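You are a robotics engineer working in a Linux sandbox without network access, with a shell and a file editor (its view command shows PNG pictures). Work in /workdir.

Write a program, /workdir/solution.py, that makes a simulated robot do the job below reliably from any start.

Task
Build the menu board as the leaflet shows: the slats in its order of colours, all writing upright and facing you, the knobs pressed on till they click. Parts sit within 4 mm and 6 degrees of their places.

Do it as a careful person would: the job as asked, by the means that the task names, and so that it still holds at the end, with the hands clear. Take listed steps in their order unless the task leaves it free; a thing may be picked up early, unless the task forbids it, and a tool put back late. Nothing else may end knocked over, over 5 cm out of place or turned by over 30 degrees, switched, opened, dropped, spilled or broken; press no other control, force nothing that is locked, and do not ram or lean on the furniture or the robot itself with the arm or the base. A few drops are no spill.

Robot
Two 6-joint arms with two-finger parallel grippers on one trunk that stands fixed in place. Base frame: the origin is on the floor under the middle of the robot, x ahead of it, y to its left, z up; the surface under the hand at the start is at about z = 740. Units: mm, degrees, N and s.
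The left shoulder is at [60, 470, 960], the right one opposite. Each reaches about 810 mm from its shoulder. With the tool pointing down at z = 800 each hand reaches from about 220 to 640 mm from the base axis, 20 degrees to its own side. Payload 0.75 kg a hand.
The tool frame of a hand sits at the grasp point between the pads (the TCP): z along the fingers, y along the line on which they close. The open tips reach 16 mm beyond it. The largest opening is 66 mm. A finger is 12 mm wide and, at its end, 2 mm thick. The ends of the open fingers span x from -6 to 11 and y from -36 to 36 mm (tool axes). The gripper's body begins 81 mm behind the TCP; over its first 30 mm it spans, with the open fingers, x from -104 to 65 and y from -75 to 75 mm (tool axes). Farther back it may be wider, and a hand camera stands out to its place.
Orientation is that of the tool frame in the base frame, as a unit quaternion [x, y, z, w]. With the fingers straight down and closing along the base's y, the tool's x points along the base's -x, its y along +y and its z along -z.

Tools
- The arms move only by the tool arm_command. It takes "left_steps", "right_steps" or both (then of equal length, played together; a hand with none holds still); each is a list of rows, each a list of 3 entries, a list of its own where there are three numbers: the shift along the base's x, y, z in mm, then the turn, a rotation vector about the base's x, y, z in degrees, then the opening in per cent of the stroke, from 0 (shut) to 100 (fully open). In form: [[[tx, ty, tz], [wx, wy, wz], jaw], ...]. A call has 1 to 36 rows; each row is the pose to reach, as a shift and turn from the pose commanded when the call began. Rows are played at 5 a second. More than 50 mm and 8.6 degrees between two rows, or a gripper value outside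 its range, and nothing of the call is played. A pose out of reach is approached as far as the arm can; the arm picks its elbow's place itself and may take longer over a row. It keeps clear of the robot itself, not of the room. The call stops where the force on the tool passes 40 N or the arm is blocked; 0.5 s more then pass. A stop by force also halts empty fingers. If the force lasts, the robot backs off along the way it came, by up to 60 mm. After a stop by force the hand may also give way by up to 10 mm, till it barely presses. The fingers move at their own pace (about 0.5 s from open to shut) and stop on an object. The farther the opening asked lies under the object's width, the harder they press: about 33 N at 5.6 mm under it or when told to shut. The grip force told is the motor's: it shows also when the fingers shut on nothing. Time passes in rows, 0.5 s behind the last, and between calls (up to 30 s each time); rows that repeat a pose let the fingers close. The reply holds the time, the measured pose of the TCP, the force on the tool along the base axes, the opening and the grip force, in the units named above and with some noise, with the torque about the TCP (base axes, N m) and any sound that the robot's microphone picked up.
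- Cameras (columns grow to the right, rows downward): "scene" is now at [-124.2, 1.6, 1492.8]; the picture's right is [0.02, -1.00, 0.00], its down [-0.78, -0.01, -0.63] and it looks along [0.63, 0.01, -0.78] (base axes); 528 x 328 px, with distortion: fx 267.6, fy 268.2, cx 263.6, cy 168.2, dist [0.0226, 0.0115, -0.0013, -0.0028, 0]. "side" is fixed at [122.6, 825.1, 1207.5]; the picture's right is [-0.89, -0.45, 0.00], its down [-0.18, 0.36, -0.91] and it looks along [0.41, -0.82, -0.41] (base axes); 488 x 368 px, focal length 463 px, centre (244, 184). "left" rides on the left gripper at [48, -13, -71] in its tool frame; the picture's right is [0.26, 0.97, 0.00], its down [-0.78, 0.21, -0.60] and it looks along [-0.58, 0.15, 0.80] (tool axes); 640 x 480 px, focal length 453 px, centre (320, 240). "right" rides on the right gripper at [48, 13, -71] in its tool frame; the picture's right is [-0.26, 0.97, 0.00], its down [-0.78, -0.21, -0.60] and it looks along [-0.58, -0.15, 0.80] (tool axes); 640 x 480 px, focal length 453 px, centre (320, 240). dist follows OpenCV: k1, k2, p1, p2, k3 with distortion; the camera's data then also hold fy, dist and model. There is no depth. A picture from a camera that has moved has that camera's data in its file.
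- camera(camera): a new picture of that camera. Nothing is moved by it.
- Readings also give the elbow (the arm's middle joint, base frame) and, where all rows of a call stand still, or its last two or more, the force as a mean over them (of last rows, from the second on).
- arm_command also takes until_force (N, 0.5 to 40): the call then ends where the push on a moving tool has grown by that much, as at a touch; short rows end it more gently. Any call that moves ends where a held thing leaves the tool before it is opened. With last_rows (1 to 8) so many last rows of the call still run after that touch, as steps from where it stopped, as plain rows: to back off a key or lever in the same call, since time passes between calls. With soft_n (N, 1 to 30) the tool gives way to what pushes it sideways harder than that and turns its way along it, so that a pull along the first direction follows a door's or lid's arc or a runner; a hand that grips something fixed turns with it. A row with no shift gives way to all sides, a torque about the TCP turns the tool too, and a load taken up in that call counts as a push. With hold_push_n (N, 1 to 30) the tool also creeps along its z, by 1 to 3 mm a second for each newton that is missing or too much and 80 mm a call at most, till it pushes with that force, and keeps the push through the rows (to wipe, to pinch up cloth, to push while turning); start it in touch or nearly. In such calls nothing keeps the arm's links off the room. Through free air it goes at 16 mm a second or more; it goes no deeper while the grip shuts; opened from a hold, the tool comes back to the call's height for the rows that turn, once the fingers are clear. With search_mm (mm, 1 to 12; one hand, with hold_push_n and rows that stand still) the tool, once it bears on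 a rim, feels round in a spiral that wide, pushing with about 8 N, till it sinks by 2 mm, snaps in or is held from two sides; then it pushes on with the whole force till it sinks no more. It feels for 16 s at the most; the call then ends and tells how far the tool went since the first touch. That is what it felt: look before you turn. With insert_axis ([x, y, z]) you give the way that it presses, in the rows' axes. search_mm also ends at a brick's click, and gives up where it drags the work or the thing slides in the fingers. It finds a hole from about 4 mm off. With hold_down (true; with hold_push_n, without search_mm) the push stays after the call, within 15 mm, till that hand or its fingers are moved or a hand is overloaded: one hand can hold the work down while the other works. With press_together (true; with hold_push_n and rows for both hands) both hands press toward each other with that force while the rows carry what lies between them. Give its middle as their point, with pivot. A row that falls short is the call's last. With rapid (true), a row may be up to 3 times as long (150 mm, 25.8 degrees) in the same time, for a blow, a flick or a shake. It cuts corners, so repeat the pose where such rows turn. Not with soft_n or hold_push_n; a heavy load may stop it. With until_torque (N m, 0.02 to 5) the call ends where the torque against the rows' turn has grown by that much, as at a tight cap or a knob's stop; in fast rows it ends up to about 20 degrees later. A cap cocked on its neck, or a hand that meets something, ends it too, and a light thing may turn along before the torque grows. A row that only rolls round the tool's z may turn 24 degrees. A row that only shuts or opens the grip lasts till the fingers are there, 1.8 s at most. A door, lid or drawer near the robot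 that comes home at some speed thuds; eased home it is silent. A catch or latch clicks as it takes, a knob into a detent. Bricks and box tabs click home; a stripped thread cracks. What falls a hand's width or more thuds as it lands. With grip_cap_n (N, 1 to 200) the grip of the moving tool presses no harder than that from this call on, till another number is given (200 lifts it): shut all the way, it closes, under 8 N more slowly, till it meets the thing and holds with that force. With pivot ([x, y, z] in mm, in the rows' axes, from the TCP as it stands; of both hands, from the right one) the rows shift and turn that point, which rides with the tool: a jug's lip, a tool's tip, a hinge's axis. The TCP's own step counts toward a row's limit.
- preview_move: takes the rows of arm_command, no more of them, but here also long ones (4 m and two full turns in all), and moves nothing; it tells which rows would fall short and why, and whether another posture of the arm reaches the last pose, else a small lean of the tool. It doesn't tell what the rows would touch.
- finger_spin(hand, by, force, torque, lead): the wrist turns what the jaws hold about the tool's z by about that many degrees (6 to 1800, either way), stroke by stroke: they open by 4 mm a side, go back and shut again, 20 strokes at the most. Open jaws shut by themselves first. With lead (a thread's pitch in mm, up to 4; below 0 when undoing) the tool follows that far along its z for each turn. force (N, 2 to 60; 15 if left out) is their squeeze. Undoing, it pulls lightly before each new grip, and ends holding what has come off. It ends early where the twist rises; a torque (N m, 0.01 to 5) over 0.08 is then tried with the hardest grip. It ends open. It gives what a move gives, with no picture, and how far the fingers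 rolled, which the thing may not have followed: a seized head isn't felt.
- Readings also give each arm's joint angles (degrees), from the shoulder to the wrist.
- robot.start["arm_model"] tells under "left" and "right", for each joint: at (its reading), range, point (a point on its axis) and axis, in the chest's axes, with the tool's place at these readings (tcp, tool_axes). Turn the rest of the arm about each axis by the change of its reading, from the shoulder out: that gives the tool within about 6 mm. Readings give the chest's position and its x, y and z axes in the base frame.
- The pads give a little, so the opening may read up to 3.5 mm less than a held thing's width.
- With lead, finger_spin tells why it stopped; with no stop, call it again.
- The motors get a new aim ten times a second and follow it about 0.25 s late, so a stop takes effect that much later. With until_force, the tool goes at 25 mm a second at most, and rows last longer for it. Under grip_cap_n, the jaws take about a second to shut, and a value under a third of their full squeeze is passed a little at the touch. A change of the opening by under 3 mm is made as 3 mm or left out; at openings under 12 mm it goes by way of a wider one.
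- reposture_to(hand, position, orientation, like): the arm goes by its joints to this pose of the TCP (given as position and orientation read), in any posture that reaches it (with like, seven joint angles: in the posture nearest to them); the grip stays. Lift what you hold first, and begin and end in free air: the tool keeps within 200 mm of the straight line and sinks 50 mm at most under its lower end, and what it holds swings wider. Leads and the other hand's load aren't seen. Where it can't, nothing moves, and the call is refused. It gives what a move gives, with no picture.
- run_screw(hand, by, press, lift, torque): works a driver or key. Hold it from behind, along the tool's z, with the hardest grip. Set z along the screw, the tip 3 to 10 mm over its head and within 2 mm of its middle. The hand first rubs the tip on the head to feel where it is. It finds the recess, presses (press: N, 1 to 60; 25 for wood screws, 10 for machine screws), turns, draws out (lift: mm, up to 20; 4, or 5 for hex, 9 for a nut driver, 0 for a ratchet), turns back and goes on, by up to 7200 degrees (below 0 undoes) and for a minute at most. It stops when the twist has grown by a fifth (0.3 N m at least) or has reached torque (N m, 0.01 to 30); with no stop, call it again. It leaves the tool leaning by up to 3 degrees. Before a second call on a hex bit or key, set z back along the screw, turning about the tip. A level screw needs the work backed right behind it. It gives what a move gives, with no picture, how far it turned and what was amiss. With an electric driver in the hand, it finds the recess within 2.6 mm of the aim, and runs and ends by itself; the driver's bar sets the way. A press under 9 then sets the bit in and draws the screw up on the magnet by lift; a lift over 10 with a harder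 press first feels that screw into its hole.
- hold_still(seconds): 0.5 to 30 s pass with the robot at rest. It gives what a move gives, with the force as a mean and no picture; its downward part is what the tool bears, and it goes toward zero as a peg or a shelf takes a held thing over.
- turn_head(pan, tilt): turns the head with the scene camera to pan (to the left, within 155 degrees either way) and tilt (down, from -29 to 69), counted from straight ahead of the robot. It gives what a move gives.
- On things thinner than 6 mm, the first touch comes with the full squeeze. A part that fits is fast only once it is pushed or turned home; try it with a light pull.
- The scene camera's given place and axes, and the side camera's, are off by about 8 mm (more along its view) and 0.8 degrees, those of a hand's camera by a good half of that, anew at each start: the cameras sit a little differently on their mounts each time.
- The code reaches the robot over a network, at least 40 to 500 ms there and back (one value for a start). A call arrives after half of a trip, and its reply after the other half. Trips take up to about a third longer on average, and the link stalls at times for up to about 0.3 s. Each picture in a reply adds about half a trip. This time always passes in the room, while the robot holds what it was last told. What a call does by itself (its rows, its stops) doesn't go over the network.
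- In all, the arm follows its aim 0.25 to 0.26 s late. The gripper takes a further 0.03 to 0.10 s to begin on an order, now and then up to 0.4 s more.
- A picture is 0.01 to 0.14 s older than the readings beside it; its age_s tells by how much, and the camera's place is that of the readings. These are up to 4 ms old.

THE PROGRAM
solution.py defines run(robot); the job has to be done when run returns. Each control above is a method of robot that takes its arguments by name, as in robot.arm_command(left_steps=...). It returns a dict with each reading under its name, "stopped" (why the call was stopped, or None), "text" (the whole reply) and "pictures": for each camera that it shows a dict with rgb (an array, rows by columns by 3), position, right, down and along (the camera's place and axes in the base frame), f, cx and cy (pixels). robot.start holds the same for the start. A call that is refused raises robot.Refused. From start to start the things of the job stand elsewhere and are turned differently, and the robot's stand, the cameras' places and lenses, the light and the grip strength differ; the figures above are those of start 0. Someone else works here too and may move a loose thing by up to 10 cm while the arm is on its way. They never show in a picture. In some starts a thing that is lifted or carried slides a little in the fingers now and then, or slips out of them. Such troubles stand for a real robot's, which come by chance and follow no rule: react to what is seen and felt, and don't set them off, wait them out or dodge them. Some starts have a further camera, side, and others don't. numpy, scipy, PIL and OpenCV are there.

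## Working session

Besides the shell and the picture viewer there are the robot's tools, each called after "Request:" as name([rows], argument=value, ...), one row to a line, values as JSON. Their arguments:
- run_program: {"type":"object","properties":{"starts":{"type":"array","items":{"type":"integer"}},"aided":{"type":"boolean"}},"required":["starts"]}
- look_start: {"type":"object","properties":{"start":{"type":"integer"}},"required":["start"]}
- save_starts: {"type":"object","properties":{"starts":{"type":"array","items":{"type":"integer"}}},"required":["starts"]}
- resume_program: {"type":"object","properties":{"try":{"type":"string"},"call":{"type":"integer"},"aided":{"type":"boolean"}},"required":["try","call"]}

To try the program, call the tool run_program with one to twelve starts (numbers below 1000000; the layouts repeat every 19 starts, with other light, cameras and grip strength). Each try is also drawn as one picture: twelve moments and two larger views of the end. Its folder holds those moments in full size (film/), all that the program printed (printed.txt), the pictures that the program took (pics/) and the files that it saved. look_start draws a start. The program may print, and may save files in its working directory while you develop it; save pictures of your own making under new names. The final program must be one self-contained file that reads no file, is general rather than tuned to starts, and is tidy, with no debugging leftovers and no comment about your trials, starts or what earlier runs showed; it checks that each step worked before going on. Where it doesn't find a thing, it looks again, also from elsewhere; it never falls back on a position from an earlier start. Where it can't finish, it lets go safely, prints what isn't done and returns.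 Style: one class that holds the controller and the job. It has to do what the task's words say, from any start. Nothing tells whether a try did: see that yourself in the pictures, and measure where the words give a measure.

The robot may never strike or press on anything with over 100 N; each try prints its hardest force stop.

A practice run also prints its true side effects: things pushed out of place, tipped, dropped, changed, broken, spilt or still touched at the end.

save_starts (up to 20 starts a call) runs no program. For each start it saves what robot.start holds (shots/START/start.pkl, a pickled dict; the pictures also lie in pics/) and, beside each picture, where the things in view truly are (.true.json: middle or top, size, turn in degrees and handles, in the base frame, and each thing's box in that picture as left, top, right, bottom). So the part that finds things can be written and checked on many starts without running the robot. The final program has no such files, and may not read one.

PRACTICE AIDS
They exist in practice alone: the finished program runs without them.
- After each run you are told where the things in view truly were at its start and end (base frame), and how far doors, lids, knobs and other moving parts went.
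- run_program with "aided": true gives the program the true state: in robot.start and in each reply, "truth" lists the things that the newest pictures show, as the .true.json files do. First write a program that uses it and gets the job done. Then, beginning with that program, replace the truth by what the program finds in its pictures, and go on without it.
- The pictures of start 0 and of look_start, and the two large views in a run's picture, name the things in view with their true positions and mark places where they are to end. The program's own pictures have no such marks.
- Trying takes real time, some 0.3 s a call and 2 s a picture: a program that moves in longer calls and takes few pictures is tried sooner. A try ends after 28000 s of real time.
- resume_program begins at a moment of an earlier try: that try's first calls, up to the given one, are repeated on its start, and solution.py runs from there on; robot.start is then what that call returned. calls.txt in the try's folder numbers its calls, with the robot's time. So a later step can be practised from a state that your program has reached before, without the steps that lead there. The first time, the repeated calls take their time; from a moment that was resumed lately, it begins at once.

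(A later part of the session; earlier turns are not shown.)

```bash
cd /workdir; cat src/b_est.py src/c_find.py
```

```text
class MenuBoard:
    """The controller and the job."""

    def __init__(self, robot):
        self.robot = robot
        self.reading, self.heard = robot.start, ""
        self.x, self.P = np.zeros(0), np.zeros((0, 0))
        self.things, self.greys = [], {"scene": [], "left": [], "right": []}
        self.random = np.random.default_rng(0)
        self.scene = self.node("scene", None, np.eye(4), spread((6, 6, 12), 0.8))
        self.left, self.right = self.hands = [self.make_hand(name) for name in ("left", "right")]
        self.make_things()
        self.order = self.front = None
        self.fitted, self.pressed, self.shifted, self.setbacks = [], {}, collections.Counter(), 0

    # ------------------------------------------------------------ estimates

    def node(self, kind, parent, pose, sigma, **more):
        """A frame that rides on `parent`, with its own errors among the filter's unknowns."""
        n = len(self.x)
        self.x, self.P = np.pad(self.x, (0, len(sigma))), np.pad(self.P, (0, len(sigma)))
        node = Record(kind=kind, parent=parent, pose=pose, slot=slice(n, len(self.x)), **more)
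        self.loosen(node, sigma)
        return node

    def make_hand(self, name):
        shoulder = np.add(self.reading["chest position"], self.reading["arm_model"][name]["point"][1])
        hand = Record(name=name, shoulder=frame(shoulder), side=1 if name == "right" else -1, load=None, plan=None, visited=[], jaw=100.0)
        hand.base = self.node("base", None, hand.shoulder, spread(5, (0.5, 0.5, 0.1)))
        joint_errors = np.r_[np.array([1.2, 1.2, 1.5, 3, 3, 3, 0.1, 2, 2, 4, 4, 1]) * DEG, 1.5, 1.5]
        hand.arm = self.node("arm", hand.base, None, joint_errors, hand=hand)
        hand.tool = self.node("tool", hand.arm, np.eye(4), self.WANDER, solids=[], hand=hand)
        mount = inv(self.read_pose(hand)) @ camera_frame(self.reading["pictures"][name])
        hand.camera = self.node("camera", hand.tool, mount, spread((4.5, 4.5, 7), 0.5))
        hand.command, hand.way = self.read_pose(hand), np.zeros(6)
        hand.drag = np.array([[0, -0.3, -0.5, 0, 0, 0], [0.25, 0.6, 0.45, 0.12, 0.1, 0.3], [0, -1, -0.3, -0.5, -0.5, 0]]).T * DEG
        hand.drag_doubt = np.array([np.diag(np.square([0.6, 0.12, 1.0]))] * 6)
        hand.q, hand.gap = self.read_joints(hand), self.reading[name + "_finger_gap"]
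        return hand

    WANDER = spread(0.6, 0.13)

    def loosen(self, node, sigma, about=None):
        """Adds doubt along and about the node's own axes, or those of the frame `about` in the room."""
        A = np.diag(sigma) if about is None else adjoint(inv(self.where(node)) @ about) * sigma
        self.P[node.slot, node.slot] += A @ A.T

    def attach(self, thing, parent, pose, sigma):
        """From now on the thing rides on `parent` (None: the room) at `pose`."""
        thing.parent, thing.pose = parent, pose
        self.x[thing.slot] = self.P[thing.slot] = self.P[:, thing.slot] = 0
        self.loosen(thing, sigma)

    def add(self, kind, parent, pose, sigma, paint=None):
        return self.node(kind, parent, pose, sigma, solids=shape(kind, paint), paint=paint, sure=False)

    def locate(self, node, x):
        """The node's frame in the room, and its twist per unknown."""
        if node is None:
            return np.eye(4), np.zeros((6, len(x)))
        T, J = self.locate(node.parent, x)
        error = x[node.slot]
        if node.kind == "arm":
            q = node.hand.q[None]
            levers = weight_levers(q + error[:6])[0]
            tool, points, axes = (value[0] for value in forward(q + error[:6] + error[6:12] * levers, error[12:]))
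            twists = np.c_[np.cross(points, axes), axes]
            lengths = np.c_[np.diff(points[1:4], axis=0) / FOREARM, np.zeros((2, 3))]
            J[:, node.slot] = adjoint(T) @ np.vstack([twists, twists * levers[:, None], lengths]).T
            return T @ tool, J
        T = T @ node.pose
        J[:, node.slot] = adjoint(T @ frame(error[:3]))
        return T @ frame(error[:3], rot(error[3:])), J

    def where(self, node):
        return self.locate(node, self.x)[0]

    def doubt(self, thing, other):
        """The largest standard deviation, in mm, of the thing's corners against another node."""
        (T, J), (_, K) = self.locate(thing, self.x), self.locate(other, self.x)
        corners = apply(T, corners_of(thing.solids))
        motion = np.concatenate([np.broadcast_to(np.eye(3), (len(corners), 3, 3)), np.cross(corners[:, None], np.eye(3))], 2)
        return np.sqrt(np.einsum("nij,jk,nik->ni", motion, (J - K) @ self.P @ (J - K).T, motion).max())

    def read_pose(self, hand):
        return frame(self.reading[hand.name + "_position"], Rotation.from_quat(self.reading[hand.name + "_orientation"]).as_matrix())

    def read_joints(self, hand):
        return inverse(inv(hand.shoulder) @ self.read_pose(hand)[None])[0]

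    def moved_to(self, hand, q):
        """Takes new joint readings. What the arm's model leaves unexplained fades with the way gone."""
        keep = np.exp(-0.02 - np.linalg.norm((q - hand.q) / (np.array([15, 15, 15, 40, 40, 40]) * DEG)))
        slot = hand.tool.slot
        self.x[slot] *= keep
        self.P[slot] *= keep
        self.P[:, slot] *= keep
        self.loosen(hand.tool, self.WANDER * np.sqrt(1 - keep ** 2))
        hand.q = q

    # ------------------------------------------------------------ seeing

    def picture(self, hand=None):
        """A new picture from a hand's camera or, with no hand, from the head's."""
        name = hand.name if hand else "scene"
        if hand:
            self.take_reading(self.robot.hold_still(seconds=0.5))
            hand.tool.solids = finger_shapes(hand.gap)
        data = self.robot.camera(camera=name)["pictures"][name]
        if not hand:
            self.scene.pose = camera_frame(data)
        camera = hand.camera if hand else self.scene
        view = Record(hand=hand, camera=camera, T=self.where(camera), size=data["rgb"].shape[1::-1], rgb=data["rgb"].astype(np.float32),
                      f=np.array([data["f"], data.get("fy", data["f"])]), centre=np.array([data["cx"], data["cy"]]) - 0.5, dist=data.get("dist"),
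                      spacing=6 if hand else 2.5, fingers=[hand.tool] if hand else [], matched={}, slid=set())
        self.greys[name].append(colour_cast(view))
        view.maps = paint_maps(view.rgb, np.median([grey for grey in self.greys[name] if np.isfinite(grey).all()] or [(0, 0)], axis=0))
        return view

    def expected_edges(self, view, things, x):
        """The outline points that these things should show, each in its thing's frame."""
        view.T = self.locate(view.camera, x)[0]
        everything = self.things + view.fingers
        frames = [self.locate(thing, x)[0] for thing in everything]
        placed = [(body, T) for thing, T in zip(everything, frames) for body in thing.solids]
        owners = np.array([k for k, thing in enumerate(everything) for _ in thing.solids], int)
        wanted = np.array([things.index(thing) if thing in things else -1 for thing in everything], int)
        edges = outline(view, placed, view.spacing)
        owner = owners[edges.solid]
        edges.owner = wanted[owner]
        edges.local = np.einsum("nj,nji->ni", edges.points - np.array(frames)[owner, :3, 3], np.array(frames)[owner, :3, :3])
        return some(edges, (edges.owner >= 0) & ~self.hidden_by_robot(view, edges.points))

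    def hidden_by_robot(self, view, points):
        balls = [self.arm_balls(hand, hand.q[None])[0] for hand in self.hands if hand is not view.hand]
        eye = view.T[:3, 3]
        stand = cast(eye, points - eye, [(self.STAND, np.eye(4))])[0] < 1
        return stand | behind_balls(eye, points, np.vstack(balls) + (0, 0, 0, 2.5), 150)

    def predict(self, view, things, edges, x):
        """The outline points' pixels, and how they move per unknown, (n, 2, unknowns)."""
        view.T, camera = self.locate(view.camera, x)
        px, motion = np.zeros((len(edges.owner), 2)), np.zeros((len(edges.owner), 2, len(x)))
        for k in np.unique(edges.owner):
            T, J = self.locate(things[k], x)
            points = apply(T, edges.local[edges.owner == k])
            px[edges.owner == k], motion[edges.owner == k] = project(view, points)[0], pixel_motion(view, points) @ (J - camera)
        return px, motion

    def line_up(self, view, things, edges):
        """A first guess for the unknowns: the best contrast on a grid along the three most doubtful directions."""
        edges = some(edges, slice(None, None, len(edges.owner) // 120 + 1))
        px, motion = self.predict(view, things, edges, self.x)
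        A = np.einsum("ni,nij->nj", edges.normal, motion)
        power, modes = np.linalg.eigh(A @ self.P @ A.T)
        directions = self.P @ A.T @ modes[:, -3:] / np.sqrt(np.maximum(power[-3:], 1e-9))
        pixels = np.sqrt(np.maximum(power[-3:], 0) / len(A))
        step = max(view.spacing / 2, np.prod(6 * pixels + 1) ** (1 / 3) / 32)
        trials = np.array(list(itertools.product(*(np.linspace(-3, 3, 2 * int(3 * p / step) + 1) * (3 * p > step) for p in pixels))))
        trials = trials[(trials ** 2).sum(1) < 14]
        moved = px.astype(np.float32) + (trials @ (motion @ directions).reshape(-1, 3).T).reshape(len(trials), -1, 2).astype(np.float32)
        score = contrast(view, edges, moved, 1.2 * step).mean(1) - 0.004 * (trials ** 2).sum(1)
        return self.x + directions @ trials[score.argmax()]

    def match(self, view, things):
        """Fits the things' outlines to the picture, and learns from those that then lie on their edges."""
        edges = self.expected_edges(view, things, self.x)
        if len(edges.owner) < 10:
            return
        x, trusted = self.line_up(view, things, edges), np.ones(len(things), bool)
        for stage, reach in enumerate((12, 9, 6, 4, 3, 3, 3)):
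            if stage in (0, 3):
                edges = self.expected_edges(view, things, x)
                if len(edges.owner) < 10:
                    return
            px, motion = self.predict(view, things, edges, x)
            A = np.einsum("ni,nij->nj", edges.normal, motion)
            noise = np.hypot(0.4, 0.15 * view.f[0] / edges.depth)
            reach = max(3, reach * view.spacing / 6)
            offset = edge_offsets(view, edges, px, np.minimum(reach, 3 + 3 * np.sqrt(((A @ self.P) * A).sum(1))))
            count = np.bincount(edges.owner, minlength=len(things))
            if stage == 5:
                hit = np.abs(offset) < 0.3 + 2 * noise
                along = motion[np.arange(len(A)), :, np.array([thing.slot.start for thing in things])[edges.owner]]
                ends = np.abs((along * edges.normal).sum(1)) > 0.6 * np.linalg.norm(along, axis=1)
                good, slid = np.bincount(edges.owner, hit, len(things)), np.bincount(edges.owner, ends * (0.3 - hit), len(things)) > 2
                trusted = (good >= 10) & (good >= 0.6 * count) & ~slid  # a thing moved along itself still fits with its long edges
                view.slid = view.slid.difference(things).union(itertools.compress(things, slid))
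                view.matched.update({thing: (good[k], count[k], trusted[k]) for k, thing in enumerate(things)})
            use = ~np.isnan(offset) & trusted[edges.owner]
            A, share, scale = A[use], np.minimum(1, 30 / count[edges.owner[use]]), np.maximum(noise[use], (reach - 2) / 3)
            target = offset[use] + A @ (x - self.x)
            for _ in range(3):
                weight = share / scale ** 2 / (1 + ((target - A @ (x - self.x)) / (1.5 * scale)) ** 2)
                P = np.linalg.solve(np.eye(len(x)) + self.P @ (A.T * weight) @ A, self.P)
                x = self.x + P @ (A.T @ (weight * target))
        self.x, self.P = x, (P + P.T) / 2
        view.T = self.where(view.camera)

    def saw(self, view, thing):
        return view.matched.get(thing, (0, 0, False))[2]

    def study(self, view):
        """Matches all things in the picture together, then singly those that didn't fit."""
        self.match(view, self.things)
        for thing in self.things:
            if view.matched.get(thing, (0, 11))[1] > 10 and not self.saw(view, thing):
                self.match(view, [thing])
        return view

    # ------------------------------------------------------------ finding

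    def make_things(self):
        """Everything that the job needs. A thing joins self.things when it has been found."""
        def loose(kind):
            return self.add(kind, None, frame(TABLE * Z) @ turn(Z, -np.pi / 2) @ standing(kind), spread(0, 0), TINTED)
        self.leaflet, self.foot, self.rail = (loose(kind) for kind in ("leaflet", "foot", "rail"))
        self.knobs = [loose("knob") for _ in HOLES]
        self.racks = {kind: loose(kind + " rack") for kind in ("dish", "post", "price")}
        self.posts = [self.add("post", self.racks["post"], frame((0, y, 99)), spread((1, 1, 0.1), (0.3, 0.3, 1.5))) for y in (-80, 0, 80)]
        self.slats = [self.add(kind, self.racks[kind], frame((0, y, 21)), spread((2, 0.7, 0.2), (0.7, 0.1, 0.5)), TINTED)
                      for kind in ("dish", "price") for y in SLOTS]
        self.unsearched = np.ones(len(self.PATCHES))

    def wanted(self):
        """The things on the table that the rest of the job needs."""
        racks = [rack for rack in self.racks.values() if len(self.group(rack)) > 1]
        return [self.leaflet] * (not self.order) + [thing for thing in (*racks, self.foot, self.rail, *self.knobs) if thing.parent is None]

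    def group(self, thing):
        """The thing and what it holds."""
        return [thing] + [part for part in (*self.posts, *self.slats, self.rail, *self.knobs) if part.parent is thing]

    def forget(self, thing):
        for member in self.group(thing):
            self.things.remove(member)
            member.sure = False

    def placed(self, things):
        return [(body, T) for thing, T in zip(things, map(self.where, things)) for body in thing.solids]

    def shown(self, view, points, reach=1.0):
        """Which points lie in the picture with nothing before them."""
        eye, shown = view.T[:3, 3], in_picture(view, *project(view, points))
        shown[shown] = cast(eye, points[shown] - eye, self.placed(self.things + view.fingers))[0] > reach
        shown[shown] = ~self.hidden_by_robot(view, points[shown])
        return shown

    def find(self, thing, view, spots):
        """Searches the picture for a thing that stands on one of these spots."""
        group, rest, small = self.group(thing), standing(thing.kind), thing.kind == "knob"
        placed = [(body, rest @ inv(self.where(thing)) @ T) for body, T in self.placed(group)]
        spots = spots[self.shown(view, spots + rest[:3, 3])]
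        if len(spots):
            widened = cv2.dilate(view.maps[DARK if small else TINTED], np.ones((3 if small else int(3 * view.spacing),) * 2))
            paint = pixels_at(view, widened, spots + rest[:3, 3])
            spots = spots[paint - (np.quantile(paint, 0.3) if small else 0) > 0.6]
        if not len(spots):
            return False
        swing = {"knob": 0, "leaflet": 30, "foot": 90, "rail": 90}.get(thing.kind, 60)
        turns = heading(self.where(thing)) + np.arange(-swing, swing + 1, 6) * DEG
        scores, guesses = scan(view, placed, spots, turns, 6), [(0, None)]
        for _ in range(7):
            i, k = np.unravel_index(scores.argmax(), scores.shape)
            near, fine = spots[i] + grid(range(-8, 9, 2), range(-8, 9, 2), 0), turns[k] + np.arange(-4.5, -4 if small else 5, 1.5) * DEG
            score = scan(view, placed, near, fine, 2.5)
            T = frame(near[score.max(1).argmax()], rot(fine[score.max(0).argmax()] * Z))
            if self.shown(view, apply(T @ rest, [0 * Z]), 1.01).all():
                guesses.append((score.max(), T))
            scores[np.linalg.norm(spots - spots[i], axis=1) < 25] = -1
        score, T = max(guesses, key=lambda guess: guess[0])
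        print("GUESS", thing.kind, np.sort(np.round([g[0] for g in guesses], 2))[::-1][:4], score and T[:2, 3], score and round(heading(T) / DEG))
        if score < (0.88 if small else 0.35 if thing is self.foot and self.fitted else 0.55):
            return False
        self.attach(thing, None, T @ rest, spread(0, 0))
        self.loosen(thing, spread((60, 60, 0.1), (0.05, 0.05, 0.1 if small else 12)), T)
        if thing is self.leaflet:
            self.loosen(thing, spread((0, 0, 3), (2, 0.3, 0)))
        self.things += group
        edges = self.expected_edges(view, group, self.x)
        A = np.einsum("ni,nij->nj", edges.normal, self.predict(view, group, edges, self.x)[1])
        self.P = np.linalg.solve(np.eye(len(self.x)) + self.P @ A.T @ A * (view.spacing * len(A) + 1) ** -1 * 8, self.P)
        return True

    def tell_ends(self, thing, view):
        """Turns the estimate of the foot or the rail round if its middle hole shows on the other side."""
        T, top = self.where(thing), STANDS[thing.kind] + 0.1
        spots = [apply(T, grid((x - 2, x, x + 2), (-2, 0, 2), top)) for x in (HOLES[1], -HOLES[1])]
        if self.saw(view, thing) and self.shown(view, np.vstack(spots), 0.995).all():
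            here, there = (pixels_at(view, view.maps[DARK], points).mean() for points in spots)
            if there > here + 0.4:
                half, slot = np.array([-1, -1, 1, -1, -1, 1]), thing.slot
                thing.pose = thing.pose @ turn(Z, np.pi)
                self.x[slot] *= half
                self.P[slot] *= half[:, None]
                self.P[:, slot] *= half
            return abs(there - here) > 0.4
        return False

    def colours_at(self, view, patches):
        """The slats' four colours in the order that best explains four patches of points, and its lead over the next best."""
        strength = np.array([pixels_at(view, view.maps, points).sum(1) / max(len(points), 5) for points in patches])
        second, best = sorted((strength[range(4), order].sum(), order) for order in itertools.permutations(COLOURS))[-2:]
        return best[1], best[0] - second[0]

    def tell_colours(self, rack, view):
        slats = self.group(rack)[1:]
        patches = [apply(self.where(slat), np.linspace(-0.9, 0.9, 15)[:, None] * slat.solids[0].half * X + 14 * Z) for slat in slats]
        order, lead = self.colours_at(view, [points[self.shown(view, points, 0.97)] for points in patches])
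        print("COLOURS", order, round(lead, 2))
        for thing, paint in zip([rack] + slats, (WOOD, *order)) if lead > 0.8 else ():
            thing.paint, thing.solids = paint, shape(thing.kind, paint)
        return lead > 0.8

    def read_leaflet(self, view):
        bands = [apply(self.where(self.leaflet), band) for band in BANDS]
        order, lead = self.colours_at(view, [points[self.shown(view, points, 0.98)] for points in bands])
        print("ORDER", order, round(lead, 2))
        self.order = order if lead > 0.7 else None
        return lead > 0.7

    def confirm(self, thing, view):
        """Whether a hand's picture bears a find out, and shows what else has to be known of it."""
        if thing.kind == "post rack":
            for member in self.group(thing):
                member.sure = member.sure or self.saw(view, member)
            return all(member.sure for member in self.group(thing)[1:])
        if not self.saw(view, thing):
            return False
        if thing is self.leaflet:
            return self.read_leaflet(view)
        if thing.kind in ("foot", "rail") and len(self.group(thing)) == 1:
            return self.tell_ends(thing, view)
        return thing.kind not in ("dish rack", "price rack") or thing.paint == WOOD or self.tell_colours(thing, view)

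    def landmarks(self, thing):
        """The points of a thing that a good view shows."""
        if thing is self.leaflet:
            return apply(self.where(thing), [*BANDS[0][::5], *BANDS[3][::5], (-90, -1, 0), (0, -1, 0), (90, -1, 0)])
        points = corners_of(thing.solids)[1::2]
        return apply(self.where(thing), np.vstack([points, [(x, 0, points[0, 2]) for x in (-45, 45)]]) if thing.kind in ("foot", "rail") else points)

    def view_of(self, points, distance, hands=None, margin=25, low=40):
        """Brings a free hand's camera to where it sees the points, and studies its picture."""
        for hand in hands or sorted(self.hands, key=lambda hand: (bool(hand.load), np.linalg.norm(hand.shoulder[:3, 3] - points.mean(0)))):
            self.park(self.other(hand))
            for q in itertools.chain.from_iterable(self.viewpoints(hand, points, distance * k, margin, low)[:2] for k in (1, 1.4, 1.9)):
                try:
                    path = self.route(hand, q, margin)
                except Failed:
                    continue
                self.follow(hand, path[(len(path) - 1) % 3::3])
                hand.visited.append(q)
                view = self.picture(hand)
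                if len(hand.visited) < 3:
                    self.match(view, view.fingers)
                return self.study(view)
        return self.study(self.picture())

    def take_in(self, view):
        """Looks in a picture for all that is missing, and confirms earlier finds."""
        for thing in self.wanted():
            if thing not in self.things and self.find(thing, view, self.SPOTS) and view.hand:
                self.match(view, self.group(thing))
            if thing in self.things and view.hand and not thing.sure:
                thing.sure = self.confirm(thing, view)
        self.unsearched[self.shown(view, self.PATCHES)] *= 0.05 if view.hand else 0.2

    SPOTS, PATCHES = grid(range(170, 880, 6), range(-590, 560, 6)), grid(range(200, 720, 20), range(-560, 520, 20), TABLE + 13)

    def take_stock(self):
        """Looks on, from elsewhere each time, till every loose thing has been found and confirmed; a lost one first near where it was."""
        misses = collections.Counter()
        for _ in range(30):
            doubtful = next((thing for thing in self.wanted() if thing in self.things and not thing.sure), None)
            if doubtful:
                view = self.view_of(self.landmarks(doubtful), 170 if doubtful.kind == "knob" else 280)
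                self.take_in(view)
                misses[doubtful] += 1
                if not doubtful.sure and misses[doubtful] % (1 if doubtful.kind == "knob" else 3) == 0:
                    self.forget(doubtful)
                    self.take_in(view)
            elif all(thing.sure for thing in self.wanted()):
                return
            else:
                near = cdist(self.PATCHES, self.PATCHES) < 110
                likely = cdist(self.PATCHES, [self.where(thing)[:3, 3] for thing in self.wanted() if not thing.sure]).min(1) < 120
                weight = self.unsearched * (self.room_at(self.PATCHES, self.things) > 8) * np.where(likely, 300, 1)
                chosen = near[(near @ weight).argmax()]
                self.unsearched[chosen] *= 0.6
                self.take_in(self.view_of(self.PATCHES[chosen & (weight >= weight[chosen].mean())], 300, low=55))
        raise Failed("not found: " + ", ".join(thing.kind for thing in self.wanted() if not thing.sure))

    def review(self):
        """Checks from the head that things are still where they were, and finds those that aren't."""
        view = self.look()
        for thing in self.wanted():
            good, count, _ = np.sum([view.matched.get(member, (0, 0, 0)) for member in self.group(thing)], axis=0)
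            if thing in self.things and count > (5 if thing in self.knobs else 20) and good < 0.3 * count:
                print("   GONE", thing.kind, good, count)
                self.forget(thing)
        self.unsearched[:] = 1
        self.take_in(view)
        self.take_stock()

    def survey(self):
        """Finds everything from the head, then views it with each hand from several sides, which also calibrates the arms."""
        for hand in self.hands:
            self.take_command(hand)
            self.match(self.picture(hand), [hand.tool])
        for hand in self.hands:
            self.park(hand)
        self.take_in(self.picture())
        for hand in self.hands:
            for k in range(6):
                large = [thing for thing in (*self.racks.values(), self.foot, self.rail) if thing in self.things]
                large.sort(key=lambda thing: hand.side * self.where(thing)[1, 3])
                points = self.landmarks(large[k % min(len(large), 3)]) if large else self.PATCHES[self.PATCHES[:, 1] * hand.side < 0]
                self.take_in(self.view_of(points, 350 if k < 2 else 260, [hand], 30, 55 if k < 2 else 45))
        self.take_stock()
        self.front = min(apply(self.where(thing), corners_of(thing.solids))[:, 0].min() for thing in self.things)  # the table reaches at least this near
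```

```bash
cd /workdir; cat src/d_move.py src/e_hand.py
```

```text
    # ------------------------------------------------------------ planning

    def other(self, hand):
        return self.left if hand is self.right else self.right

    def joints(self, hand, T):
        """The joint readings at which the tool truly is at the frames T."""
        error, wander = self.x[hand.arm.slot], self.x[hand.tool.slot]
        q = inverse(inv(self.where(hand.base)) @ T @ inv(frame(wander[:3], rot(wander[3:]))), error[12:])
        true = q - error[:6] - error[6:12] * weight_levers(q)
        true[q[:, 2] < CROOK + 0.05, 2] = 0
        return true

    def arm_balls(self, hand, q, gap=None):
        """Balls round the gripper, the forearm and the upper arm, for joint readings (n, 6)."""
        error, base = self.x[hand.arm.slot], self.where(hand.base)
        tool, points, _ = forward(q + error[:6] + error[6:12] * weight_levers(q + error[:6]), error[12:])
        shoulder, elbow, wrist = np.moveaxis(apply(base, points[:, 1:4]), 1, 0)
        links = np.concatenate([np.linspace(shoulder, elbow, 6, axis=1), np.linspace(elbow, wrist, 9, axis=1)], 1)
        gripper = carried(base @ tool, gripper_balls(hand.gap if gap is None else gap, hand.side))
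        return np.concatenate([gripper, np.pad(links, ((0, 0), (0, 0), (0, 1)), constant_values=42)], 1)

    def room_at(self, centres, things, radii=0.0):
        """How far (at most 60 mm) balls are from the nearest of the things."""
        gaps = np.full(len(centres), 60.0) + radii
        for thing in things:
            local, corners = apply(inv(self.where(thing)), centres), corners_of(thing.solids)
            near = np.flatnonzero(np.maximum(corners[0] - local, local - corners[-1]).max(1) < gaps)
            for body in thing.solids if len(near) else ():
                outside = np.abs(local[near] - body.middle) - body.half
                gaps[near] = np.minimum(gaps[near], np.linalg.norm(np.maximum(outside, 0), axis=1) + np.minimum(outside.max(1), 0))
        return gaps - radii

    def clearance(self, hand, q, gap=None, ignore=(), laden=True, alone=False):
        """The room in mm (at most 60) that is left round the arm and its load, for joint readings (n, 6)."""
        balls = self.arm_balls(hand, q, gap)
        outlying, forearm = balls[:, balls[0, :, 3] < 30, None], balls[:, None, -9:-2, :3]
        room = np.minimum(60, 5 * (np.linalg.norm(outlying[..., :3] - forearm, axis=-1) - outlying[..., 3] - 31).min((1, 2)))
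        if hand.load and laden:
            error = self.x[hand.arm.slot]
            tool = self.where(hand.base) @ forward(q + error[:6] + error[6:12] * weight_levers(q + error[:6]), error[12:])[0]
            balls = np.concatenate([carried(tool @ inv(self.where(hand.tool)) @ self.where(hand.load), thing_balls(hand.load.solids)), balls], 1)
        centres, radii = balls[:, :-15, :3], balls[0, :-15, 3]
        stand = (np.abs(centres - self.STAND.middle) - self.STAND.half).max(-1)
        blind = len(hand.visited) < 2 or any(post not in self.things for post in self.posts)  # then it keeps above the tallest part
        room = np.minimum(room, (np.minimum(stand, np.minimum(centres[..., 2] - TABLE - 210 * blind, centres[..., 1] - self.WALL)) - radii).min(1))
        centres, radii = balls[..., :3].reshape(-1, 3), balls[..., 3].ravel()
        gaps = self.room_at(centres, [thing for thing in self.things if thing is not hand.load and thing not in ignore], radii)
        if not alone:
            theirs = self.arm_balls(self.other(hand), self.other(hand).q[None])[0]
            theirs, big = theirs[theirs[:, 3] > 7], radii > 7
            gaps[big] = np.minimum(gaps[big], (cdist(centres[big], theirs[:, :3]) - theirs[:, 3]).min(1) - radii[big] - 35)
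        return np.minimum(room, gaps.reshape(len(q), -1).min(1))

    STAND, WALL = box((-300, 175), (-700, 700), (0, 840), PLAIN), -635.0

    def route(self, hand, goal, margin):
        """Joint readings on a free way to `goal`. Near its ends the way may be as narrow as they are."""
        ends = np.array([hand.q, goal])
        narrow = self.clearance(hand, ends) - 2
        if narrow[1] < -2:
            raise Failed(f"the {hand.name} arm has no room where it should go")

        def free(q):
            away = cdist(q * SWEEP, ends * SWEEP)
            least = np.maximum(narrow + 0.12 * away, np.minimum(narrow + 0.4 * away, 0)).min(1)
            return (self.clearance(hand, q) >= np.minimum(least, margin)) & ((slack(q) > 0) | (away.min(1) < 60))

        def line(a, b):
            return np.linspace(a, b, int(np.linalg.norm((b - a) * SWEEP) / 16) + 2)

        if free(line(*ends)).all():
            return line(*ends)[1:]
        tools = hand.shoulder @ forward(ends)[0]
        for count in (60, 250):
            raised = [inverse(inv(hand.shoulder) @ frame(height * Z) @ tools) for height in (25, 50, 90, 150, 220)]
            scattered = ends[0] + self.random.uniform(-0.1, 1.1, (count, 1)) * (ends[1] - ends[0]) + self.random.normal(
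                (0, -0.25, 0, 0, 0, 0), np.array([0.2, 0.25, 0.3, 0.25, 0.3, 0.3]) * (count / 60) ** 0.4, (count, 6))
            nodes = np.vstack(raised + [scattered])
            nodes = np.vstack([ends, nodes[free(nodes)]])
            cost, checked = cdist(nodes * SWEEP, nodes * SWEEP) ** 1.05 + 15, {}
            while len(checked) < 2 * count:
                distance, before = dijkstra(cost, indices=0, return_predecessors=True)
                if np.isinf(distance[1]):
                    break
                way = [1]
                while way[0]:
                    way.insert(0, before[way[0]])
                for a, b in zip(way, way[1:]):
                    if (a, b) not in checked:
                        checked[a, b] = free(line(nodes[a], nodes[b])).all()
                    if not checked[a, b]:
                        cost[a, b] = cost[b, a] = 0
                        break
                else:
                    return np.vstack([line(nodes[a], nodes[b])[1:] for a, b in zip(way, way[1:])])
        raise Failed(f"the {hand.name} arm finds no free way")

    def viewpoints(self, hand, points, distance, margin, low):
        """Joint readings from which the hand's camera sees the points well, best first, unlike its last ones."""
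        n = 5000
        bearing, rise = self.random.uniform(-np.pi, np.pi, n), np.arcsin(self.random.uniform(np.sin(low * DEG), 1, n))
        R = rot(np.outer(bearing, Z)) @ rot(np.outer(np.pi / 2 + rise, Y)) @ rot(np.outer(self.random.uniform(-np.pi, np.pi, n), Z))
        far = distance * self.random.uniform(0.9, 1.4, n)
        cameras = frame(points.mean(0) - far[:, None] * (R @ (0, -0.2, 0.98)), R)
        mount = inv(self.where(hand.tool)) @ self.where(hand.camera)
        q = self.joints(hand, cameras @ inv(mount))
        q, cameras, far = (value[slack(q) > 4 * DEG] for value in (q, cameras, far))
        local = apply(inv(cameras), points)
        fingers = carried(inv(mount), gripper_balls(hand.gap, hand.side))
        shown = (np.abs(local[..., :2]) < local[..., 2:] * (0.64, 0.47)).all(-1) & ~behind_balls(0 * Z, local, fingers[fingers[:, 2] > 25] + (0, 0, 0, 1))
        cost = 0.5 * far / distance + np.linalg.norm((q - hand.q) * SWEEP, axis=1) / 4000
        for earlier in hand.visited[-5:]:
            cost += np.exp(-np.linalg.norm(q - earlier, axis=1) ** 2 / (45 * DEG) ** 2)
        best = np.argsort(cost - 2 * shown.mean(1))[:150]
        best = best[self.clearance(hand, q[best]) > margin][:50] if len(best) else best
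        placed = self.placed(self.things)
        theirs = self.arm_balls(self.other(hand), self.other(hand).q[None])[0]
        for k in best:
            eye = cameras[k, :3, 3]
            shown[k] &= (cast(eye, points - eye, placed)[0] > 1 - 25 / far[k]) & ~behind_balls(eye, points, theirs, 100)
        return q[sorted((k for k in best if shown[k].any()), key=lambda k: cost[k] - 2 * shown[k].mean())]

    # ------------------------------------------------------------ moving

    def take_reading(self, reply):
        self.reading = reply
        self.heard += "".join(sound for sound in ("snap", "click") if sound in reply["text"])
        for hand in self.hands:
            self.moved_to(hand, self.read_joints(hand))
            hand.gap = reply[hand.name + "_finger_gap"]

    def send(self, hand, frames, **options):
        """Plays commanded tool frames, one to a row."""
        rows = [hand.command]
        for T in frames:
            distance, angle = apart(rows[-1], T)
            rows += list(between(rows[-1], T, np.linspace(0, 1, int(max(distance / 45, angle / (8 * DEG))) + 2)[1:]))
        for first in range(1, len(rows), 36):
            steps = [[(T - hand.command)[:3, 3].tolist(), (rotvec(T[:3, :3] @ hand.command[:3, :3].T) / DEG).tolist(), hand.jaw]
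                     for T in rows[first:first + 36]]
            self.take_reading(self.robot.arm_command(**{hand.name + "_steps": steps}, **options))
            hand.command = rows[first + len(steps) - 1]
            if self.reading["stopped"]:
                hand.command = self.read_pose(hand)
                raise Failed(f"the {hand.name} arm was stopped: {self.reading['stopped']}")

    def take_command(self, hand):
        """Draws the hand up and in a little by a move to a stated pose, so that its commanded pose is known."""
        hand.command = now = self.read_pose(hand)
        inward = (hand.shoulder - now)[:3, 3] * (1, 1, 0)
        for share in (0, 0.04, 0.1):
            T = frame(20 * Z + share * inward) @ now
            with contextlib.suppress(self.robot.Refused):
                self.take_reading(self.robot.reposture_to(hand=hand.name, position=T[:3, 3].tolist(), like=list(self.reading[hand.name + "_joint angles"]),
                                                          orientation=Rotation.from_matrix(T[:3, :3]).as_quat().tolist()))
                hand.command = T
                return

    def drag_terms(self, q, way):
        """Each joint trails its command by an offset, by friction against its way, and by its sag."""
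        return np.stack([np.ones(6), way, weight_levers(q[None])[0]], 1)

    def follow(self, hand, path, learn=True):
        """Moves through the joint readings `path`, commanding each joint ahead by what it trails."""
        commands, last, driven = [], hand.q, np.zeros(6, bool)
        for q in path:
            moving = np.abs(q - last) > 0.07 * DEG
            hand.way, last, driven = np.where(moving, np.sign(q - last), hand.way), np.where(moving, q, last), driven | moving
            commands.append(last + (self.drag_terms(q, hand.way) * hand.drag).sum(1))
        self.send(hand, hand.shoulder @ forward(np.array(commands + commands[-1:]))[0])
        for j, terms in enumerate(self.drag_terms(hand.q, hand.way) if learn else ()):
            doubt = hand.drag_doubt[j]
            doubt += np.diag(np.square([0.05, 0.02, 0.02]))
            gain = doubt @ terms / (terms @ doubt @ terms + (0.15 if driven[j] else 0.4) ** 2)
            hand.drag[j] += gain * np.clip(last[j] - hand.q[j], -2 * DEG, 2 * DEG)
            doubt -= np.outer(gain, terms @ doubt)

    def inch(self, hand, point, shift, yaw=0.0):
        """Shifts a point that rides on the tool a little, by the elbow and the wrist alone, which move the finest."""
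        _, points, axes = (value[0] for value in forward(hand.q[None] + self.x[hand.arm.slot][:6]))
        motion = np.c_[np.cross(axes, point - apply(self.where(hand.base), points)), axes[:, 2]]
        change = np.r_[0, 0, np.linalg.solve(motion[2:].T, np.r_[shift, yaw])]
        way = np.where(np.abs(change) > 0.04 * DEG, np.sign(change), hand.way) * (0, 0, 1, 1, 1, 1)
        q = inverse(inv(hand.shoulder) @ hand.command[None]) + change + (way - hand.way) * hand.drag[:, 1] * (1, 1, 0.7, 0.7, 0.7, 0.7)
        hand.way = way
        self.send(hand, hand.shoulder @ forward(q)[0])

    def travel(self, hand, goal, margin=22):
        path = self.route(hand, goal, margin)
        self.follow(hand, path[(len(path) - 1) % 3::3])

    def glide(self, hand, T, step=12, **options):
        """Moves the tool straight to where it truly is at T."""
        now = self.where(hand.tool)
        distance, angle = apart(now, T)
        path = self.joints(hand, between(now, T, np.linspace(0, 1, int(max(distance, 200 * angle) / step) + 2)[1:]))
        if slack(path).min() < -3 * DEG:
            raise Failed(f"the {hand.name} arm can't reach")
        self.follow(hand, path, **options)

    def set_gap(self, hand, gap, **options):
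        hand.jaw = float(np.clip(gap / 0.66, 0, 100))
        self.send(hand, [hand.command] * 4, **options)


    # ------------------------------------------------------------ handling

    def look(self, hand=None):
        return self.study(self.picture(hand))

    def park(self, hand):
        if np.abs(hand.q - PARKED).max() > 6 * DEG:
            self.travel(hand, PARKED)

    def way_to_move(self, thing, base, places, entry, spare):
        """The best plan, or None, to take the thing to one of the `places` on `base`, which it enters from `entry` mm above,
        with `spare` mm of room and as many degrees left to the joints."""
        pads, price, width = holds(thing.kind)
        goals = self.where(base) @ places
        start, grips, slat = self.where(thing), pads @ frame(np.negative(PADS)), thing in self.slats
        heights = np.linspace(entry + (55 if slat else 30), 0, 24 if slat else 4)
        needed = heights > entry - 32 if slat else heights >= 0
        options, most = [], 0 if thing in self.posts else 16 if slat and self.setbacks else 8
        for hand in self.hands:
            over = self.joints(hand, (frame(np.outer(heights[needed][[0, -1]], Z))[:, None, None] @ goals[:, None] @ grips).reshape(-1, 4, 4))
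            over = over.reshape(2, len(goals), -1, 6)
            for skew in range(-most, most + 1, 4):
                takes = start @ pads @ turn(X, skew * DEG) @ frame(np.negative(PADS))
                q = np.array([self.joints(hand, frame(lift * Z) @ takes) for lift in (0, HOVER[thing.kind])])
                cost = (strain(q).sum(0) + strain(over).sum(0)) / 4 + 3 * abs(skew) + 50 * (1 + grips[:, 2, 2]) + price
                cost = cost + self.random.uniform(0, 4 * self.setbacks, len(grips))
                options += [(cost[k, i], hand, k, i, takes[i], q[:, i]) for k, i in np.argwhere(np.minimum(slack(q).min(0), slack(over).min(0)) > spare * DEG)]
        best, at_goal, at_start = None, {}, {}
        for cost, hand, k, i, take, q in sorted(options, key=lambda option: option[0])[:600]:
            if best and cost > best.cost:
                break
            if q.tobytes() not in at_start:
                at_start[q.tobytes()] = self.clearance(hand, q, width + 18, laden=False, alone=True).min()
            room_at_start = at_start[q.tobytes()]
            if room_at_start > spare and (hand, k, i) not in at_goal:
                column = self.joints(hand, frame(np.outer(heights, Z)) @ goals[k] @ grips[i])
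                room = self.clearance(hand, column, width + 9, [thing], laden=False, alone=True)
                at_goal[hand, k, i] = np.minimum.accumulate(np.where(slack(column) > 0, room, 0))
            if room_at_start > spare and at_goal[hand, k, i][needed][-1] > 3:
                low = heights[at_goal[hand, k, i] > 3][-1]
                cost += 0.5 * low + 1.5 * max(7 - room_at_start, 0)
                if not best or cost < best.cost:
                    best = Record(cost=cost, thing=thing, hand=hand, base=base, place=places[k], grip=grips[i], take=inv(start) @ take,
                                  width=width, entry=entry, top=heights[0], low=low)
        return best

    def spot(self, view, thing):
        """Matches a thing, and what it stands in, near where it was. Where it shows next to no outline itself, the things that it is
        together with stand in for it. From so near one hole looks like the next, so a wider search waits for a view from farther off."""
        root = thing.parent or thing
        for shift, angle in ((1.5, 0.7), (8, 4)):
            self.loosen(root, spread((shift, shift, 0), (0, 0, angle)))
            if shift > 2 and not self.setbacks:
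                break
            plain = self.study(view).matched.get(thing, (0, 0))[1] > 25
            if root not in view.slid and any(self.saw(view, member) for member in ([thing] if plain else self.group(root))):
                return
        root.sure = thing.sure = False
        raise Failed(f"the {thing.kind} isn't where it was")

    def close_on(self, hand, thing, grip, width, opening):
        """Brings the open hand down on the thing, looking on the way, and shuts it."""
        self.set_gap(hand, opening)
        hover = HOVER[thing.kind]
        self.travel(hand, self.joints(hand, (frame(hover * Z) @ self.where(thing) @ grip)[None])[0], 15)
        self.loosen(thing, spread((1, 0.5, 0), (0, 0, 0.4)))
        for height in (hover - 28, 11):
            view = self.picture(hand)
            if height == 11 or len(self.expected_edges(view, self.group(thing.parent or thing), self.x).owner) > 25:  # a leaning hand sees it late
                self.spot(view, thing)
            self.glide(hand, frame(height * Z) @ self.where(thing) @ grip)
        self.glide(hand, self.where(thing) @ grip, learn=thing is not self.foot)
        self.set_gap(hand, 0)
        if not self.grips(hand, width):
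            raise Failed(f"the fingers missed the {thing.kind}")

    @staticmethod
    def grips(hand, width):
        return -3.5 < hand.gap - width < 2.5

    def take(self, plan):
        """Closes the hand on the thing and lifts it."""
        hand, thing = plan.hand, plan.thing
        self.close_on(hand, thing, plan.take, plan.width, plan.width + 18)
        tool, rack = self.where(hand.tool), thing.parent
        plan.home = rack, inv(self.where(rack)) @ self.where(thing)
        self.attach(thing, hand.tool, self.squared(inv(tool) @ self.where(thing), plan.grip), spread(0.2, 0.2))
        self.loosen(thing, spread((1, 0.2, 1), (0.2, 1, 0.3)), tool @ frame(PADS))
        if rack:
            self.loosen(rack, spread((2.5, 2.5, 0), (0, 0, 1.2)))
        hand.load, hand.plan, self.heard = thing, plan, ""
        self.rise(hand, 45)
        self.check_load(hand)

    @staticmethod
    def squared(pose, grip):
        """The pose in the hand that a thing at `pose` takes once the flat pads have centred it."""
        error = frame(np.negative(PADS)) @ pose @ grip @ frame(PADS)
        return frame(PADS) @ frame(error[:3, 3] * (1, 0, 1), rot(rotvec(error[:3, :3]) * Y)) @ frame(np.negative(PADS)) @ inv(grip)

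    def check_load(self, hand):
        """Feels that the thing is still held, and looks how it sits in the fingers now. A long slide must fit clearly better than none."""
        view, thing = self.picture(hand), hand.load
        if not self.grips(hand, hand.plan.width):
            raise Failed(f"the {thing.kind} has slipped out")

        def good_after(slide, pivot):
            self.loosen(thing, spread((slide, 0.05, slide), (0.05, pivot, 0.05)), self.where(hand.tool) @ frame(PADS))
            return self.study(view).matched.get(thing, (0,))[0]
        unmoved = good_after(0.4, 0.7)
        for slide, pivot in ((3, 4), (13 if thing.kind == "post" else 7, 10)):
            if not self.saw(view, thing):
                before = self.x.copy(), self.P.copy(), dict(view.matched)
                if good_after(slide, pivot) < 1.3 * unmoved + 4 or not self.saw(view, thing):
                    self.x, self.P, view.matched = before
        return view

    def over(self, plan, height):
        """The tool's frame that brings its load so high over its place."""
        return frame(height * Z) @ self.where(plan.base) @ plan.place @ inv(self.where(plan.thing)) @ self.where(plan.hand.tool)

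    def feel_way(self, hand, goal, entry, aside):
        """Sinks the load in small steps, kept over its seat; tells whether it went past the rim."""
        thing, bottom = hand.load, frame(BOTTOM[hand.load.kind] * Z)
        rim = (goal @ bottom)[:3, 3] + (*aside, entry)
        ordered = (self.where(thing) @ bottom)[2, 3] - rim[2]
        for _ in range(16):
            T = self.where(thing) @ bottom
            error = T[:3, 3] - rim
            if error[2] < -3.5 or (ordered < -6 and error[2] < -2.2):
                return True
            if ordered < -7:
                break
            step = 0.6 if 1 < error[2] < 4.5 and np.hypot(*error[:2]) > 0.7 else 2.2
            yaw = 0.0 if thing.kind == "knob" else wrap(heading(goal) - heading(T))
            self.inch(hand, T[:3, 3], (*(-0.65 * error[:2]), -step), 0.6 * yaw)
            ordered = min(ordered, max(error[2], 0) + 2) - step if error[2] > 1.5 else ordered - step
        return False

    def seat(self, plan):
        """Lowers the load into its place, trying a little aside where it meets the rim."""
        hand, thing, base = plan.hand, plan.thing, plan.base
        if thing in self.slats:
            self.glide(hand, self.over(plan, plan.entry + 43))
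        for attempt in range(10):
            self.glide(hand, self.over(plan, plan.entry + 16))
            self.check_load(hand)
            self.glide(hand, self.over(plan, plan.entry + 8))
            aside = self.where(base)[:2, :2] @ (0.7 * np.sqrt(attempt) * np.array([1.3 * np.cos(2.6 * attempt), 0.8 * np.sin(2.6 * attempt)]))
            if self.feel_way(hand, self.where(base) @ plan.place, plan.entry, aside):
                self.check_load(hand)
                T = inv(self.where(base) @ plan.place) @ self.where(thing)
                if T[2, 2] > np.cos(2.5 * DEG) and T[2, 3] < plan.entry - 1.5:
                    self.glide(hand, self.over(plan, plan.low or -3), step=5, learn=False)
                    return
            self.rise(hand, 22)
            self.check_load(hand)
        base.sure = False
        raise Failed(f"the {thing.kind} doesn't go in")

    def lay_flat(self, thing):
        """The thing is now taken to stand on the table where it is."""
        T = on_table(*footing(self.where(thing)), STANDS[thing.kind])
        self.attach(thing, None, T, spread((3, 3, 0.1), (0.05, 0.05, 2 * (thing not in self.knobs))))

    def sight(self, thing, hand, limit=np.inf):
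        """Looks at a thing from where the hand is, then from elsewhere; tells whether it is within `limit` mm of where it was left."""
        for attempt in range(3):
            view = self.view_of(apply(self.where(thing), corners_of(thing.solids)), 200, low=25) if attempt else self.look(hand)
            x, y, z = self.x[thing.slot][:3]
            if self.saw(view, thing) and max(abs(x), abs(y), z) < limit:
                return
        (thing.parent or thing).sure = False
        raise Failed(f"the {thing.kind} isn't where it was put")

    def carry(self, plan):
        """Takes a part to its place, which is on the foot, in a rack or on the table."""
        hand, thing, base = plan.hand, plan.thing, plan.base
        self.park(self.other(hand))
        if not hand.load:
            self.take(plan)
        self.travel(hand, self.joints(hand, self.over(plan, plan.top)[None])[0], 15)
        view = self.check_load(hand)
        if base:
            shown = [self.saw(view, member) for member in self.group(base) if view.matched.get(member, (0, 0))[1] > 25]
            if shown and not any(shown):
                self.spot(view, base)
            self.seat(plan)
        else:
            for height in (10, -2):
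                self.glide(hand, self.over(plan, height), step=5, learn=height > 0)
        self.set_gap(hand, plan.width + 9)
        hand.load = None
        if base:
            self.attach(thing, base, plan.place, spread((0.6, 0.5, 3), (0.3, 0.7, 1.5 if thing.kind == "post" else 0.2)))
        else:
            self.lay_flat(thing)
        self.rise(hand, plan.top - plan.low)
        if base is not self.foot:
            self.sight(thing, hand)

    def rise(self, hand, height):
        """Raises the hand straight, as far as the arm reaches."""
        frames = frame(np.outer(np.linspace(0, height, int(height / 12) + 2)[1:], Z)) @ self.where(hand.tool)
        path = self.joints(hand, frames)
        path = path[np.minimum.accumulate(slack(path)) > -3 * DEG]
        if len(path):
            self.follow(hand, path, learn=False)

    def check_fit(self, thing):
        """Sees that a part which has been let go on the foot sits in its place."""
        self.sight(thing, min(self.hands, key=lambda hand: apart(self.where(hand.tool), self.where(thing))[0]), 3)
        self.attach(thing, self.foot, thing.pose, spread((0.5, 0.4, 0.2), (0.15, 0.15, 1.5 if thing.kind == "post" else 0.2)))
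        self.fitted.append(thing)

    def put_back(self, hand):
        """Returns the load to where it came from."""
        plan = hand.plan
        plan.base, plan.place = plan.home
        plan.entry = {"post": 20, "dish": 10, "price": 10}.get(plan.thing.kind, 0)
        plan.top, plan.low = plan.entry + 55, 0
        self.carry(plan)

    def set_down(self, hand):
        """Lowers the load onto whatever is under it, and lets go."""
        path = self.joints(hand, frame(np.outer(np.arange(0, -400, -4), Z)) @ self.where(hand.tool))
        path = path[np.minimum.accumulate(np.minimum(self.clearance(hand, path), slack(path))) > 0]
        if len(path):
            self.follow(hand, path[(len(path) - 1) % 4::4])
        self.set_gap(hand, hand.gap + 10)
        self.attach(hand.load, None, self.where(hand.load), spread(0, 0))
        hand.load = None
        self.rise(hand, 60)

    def press(self, knob):
        """Pushes on a knob with shut fingertips, harder step by step, and tells whether it clicked."""
        pads = fan((0, 0, 12.6), range(0, 360, 15), range(-40, 41, 10))
        corner = np.c_[TIPS[0] - 5 * np.sign(pads[:, 2, 0].round(3)), np.tile(TIPS[1:], (len(pads), 1))]
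        tools, options = pads @ frame(-corner), []
        for hand in self.hands:
            q = np.array([self.joints(hand, frame(height * Z) @ self.where(knob) @ tools) for height in (-10, 40)])
            free = (slack(q).min(0) > 2 * DEG) & (self.clearance(hand, q[1], 0, alone=True) > 15)
            cost = strain(q).mean(0) + 150 * (1 + tools[:, 2, 2]) + self.random.uniform(0, 4 * self.setbacks, len(tools))
            options += [(cost[i], hand, tools[i], corner[i]) for i in np.flatnonzero(free)]
        if not options:
            raise Failed("no hand can press the knob")
        _, hand, tool, tip = min(options, key=lambda option: option[0])
        self.park(self.other(hand))
        self.set_gap(hand, 0)
        self.travel(hand, self.joints(hand, (frame(35 * Z) @ self.where(knob) @ tool)[None])[0], 15)
        self.look(hand)
        for height in (10, 1):
            self.glide(hand, frame(height * Z) @ self.where(knob) @ tool, step=5, learn=height > 5)
        touch, commands = self.where(hand.tool), []
        while not self.heard and len(commands) < 16 and np.linalg.norm(self.reading[hand.name + "_ft_force"]) < 37:
            now = self.where(hand.tool)
            error = (apply(now, [tip]) - apply(touch, [tip]))[0]
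            commands.append(hand.command)
            about = frame(apply(hand.command, [tip])[0])
            righted = about @ frame(R=rot(0.6 * rotvec(touch[:3, :3] @ now[:3, :3].T))) @ inv(about) @ hand.command
            self.send(hand, [frame((-0.8 * error[0], -0.8 * error[1], -4)) @ righted] * 3)
            print("   press", len(commands), error, self.reading[hand.name + "_ft_force"], self.heard)
        self.send(hand, commands[::-1])
        self.rise(hand, 40)
        if not self.heard and self.setbacks < 3:
            raise Failed("a knob didn't click")
        return bool(self.heard)
```

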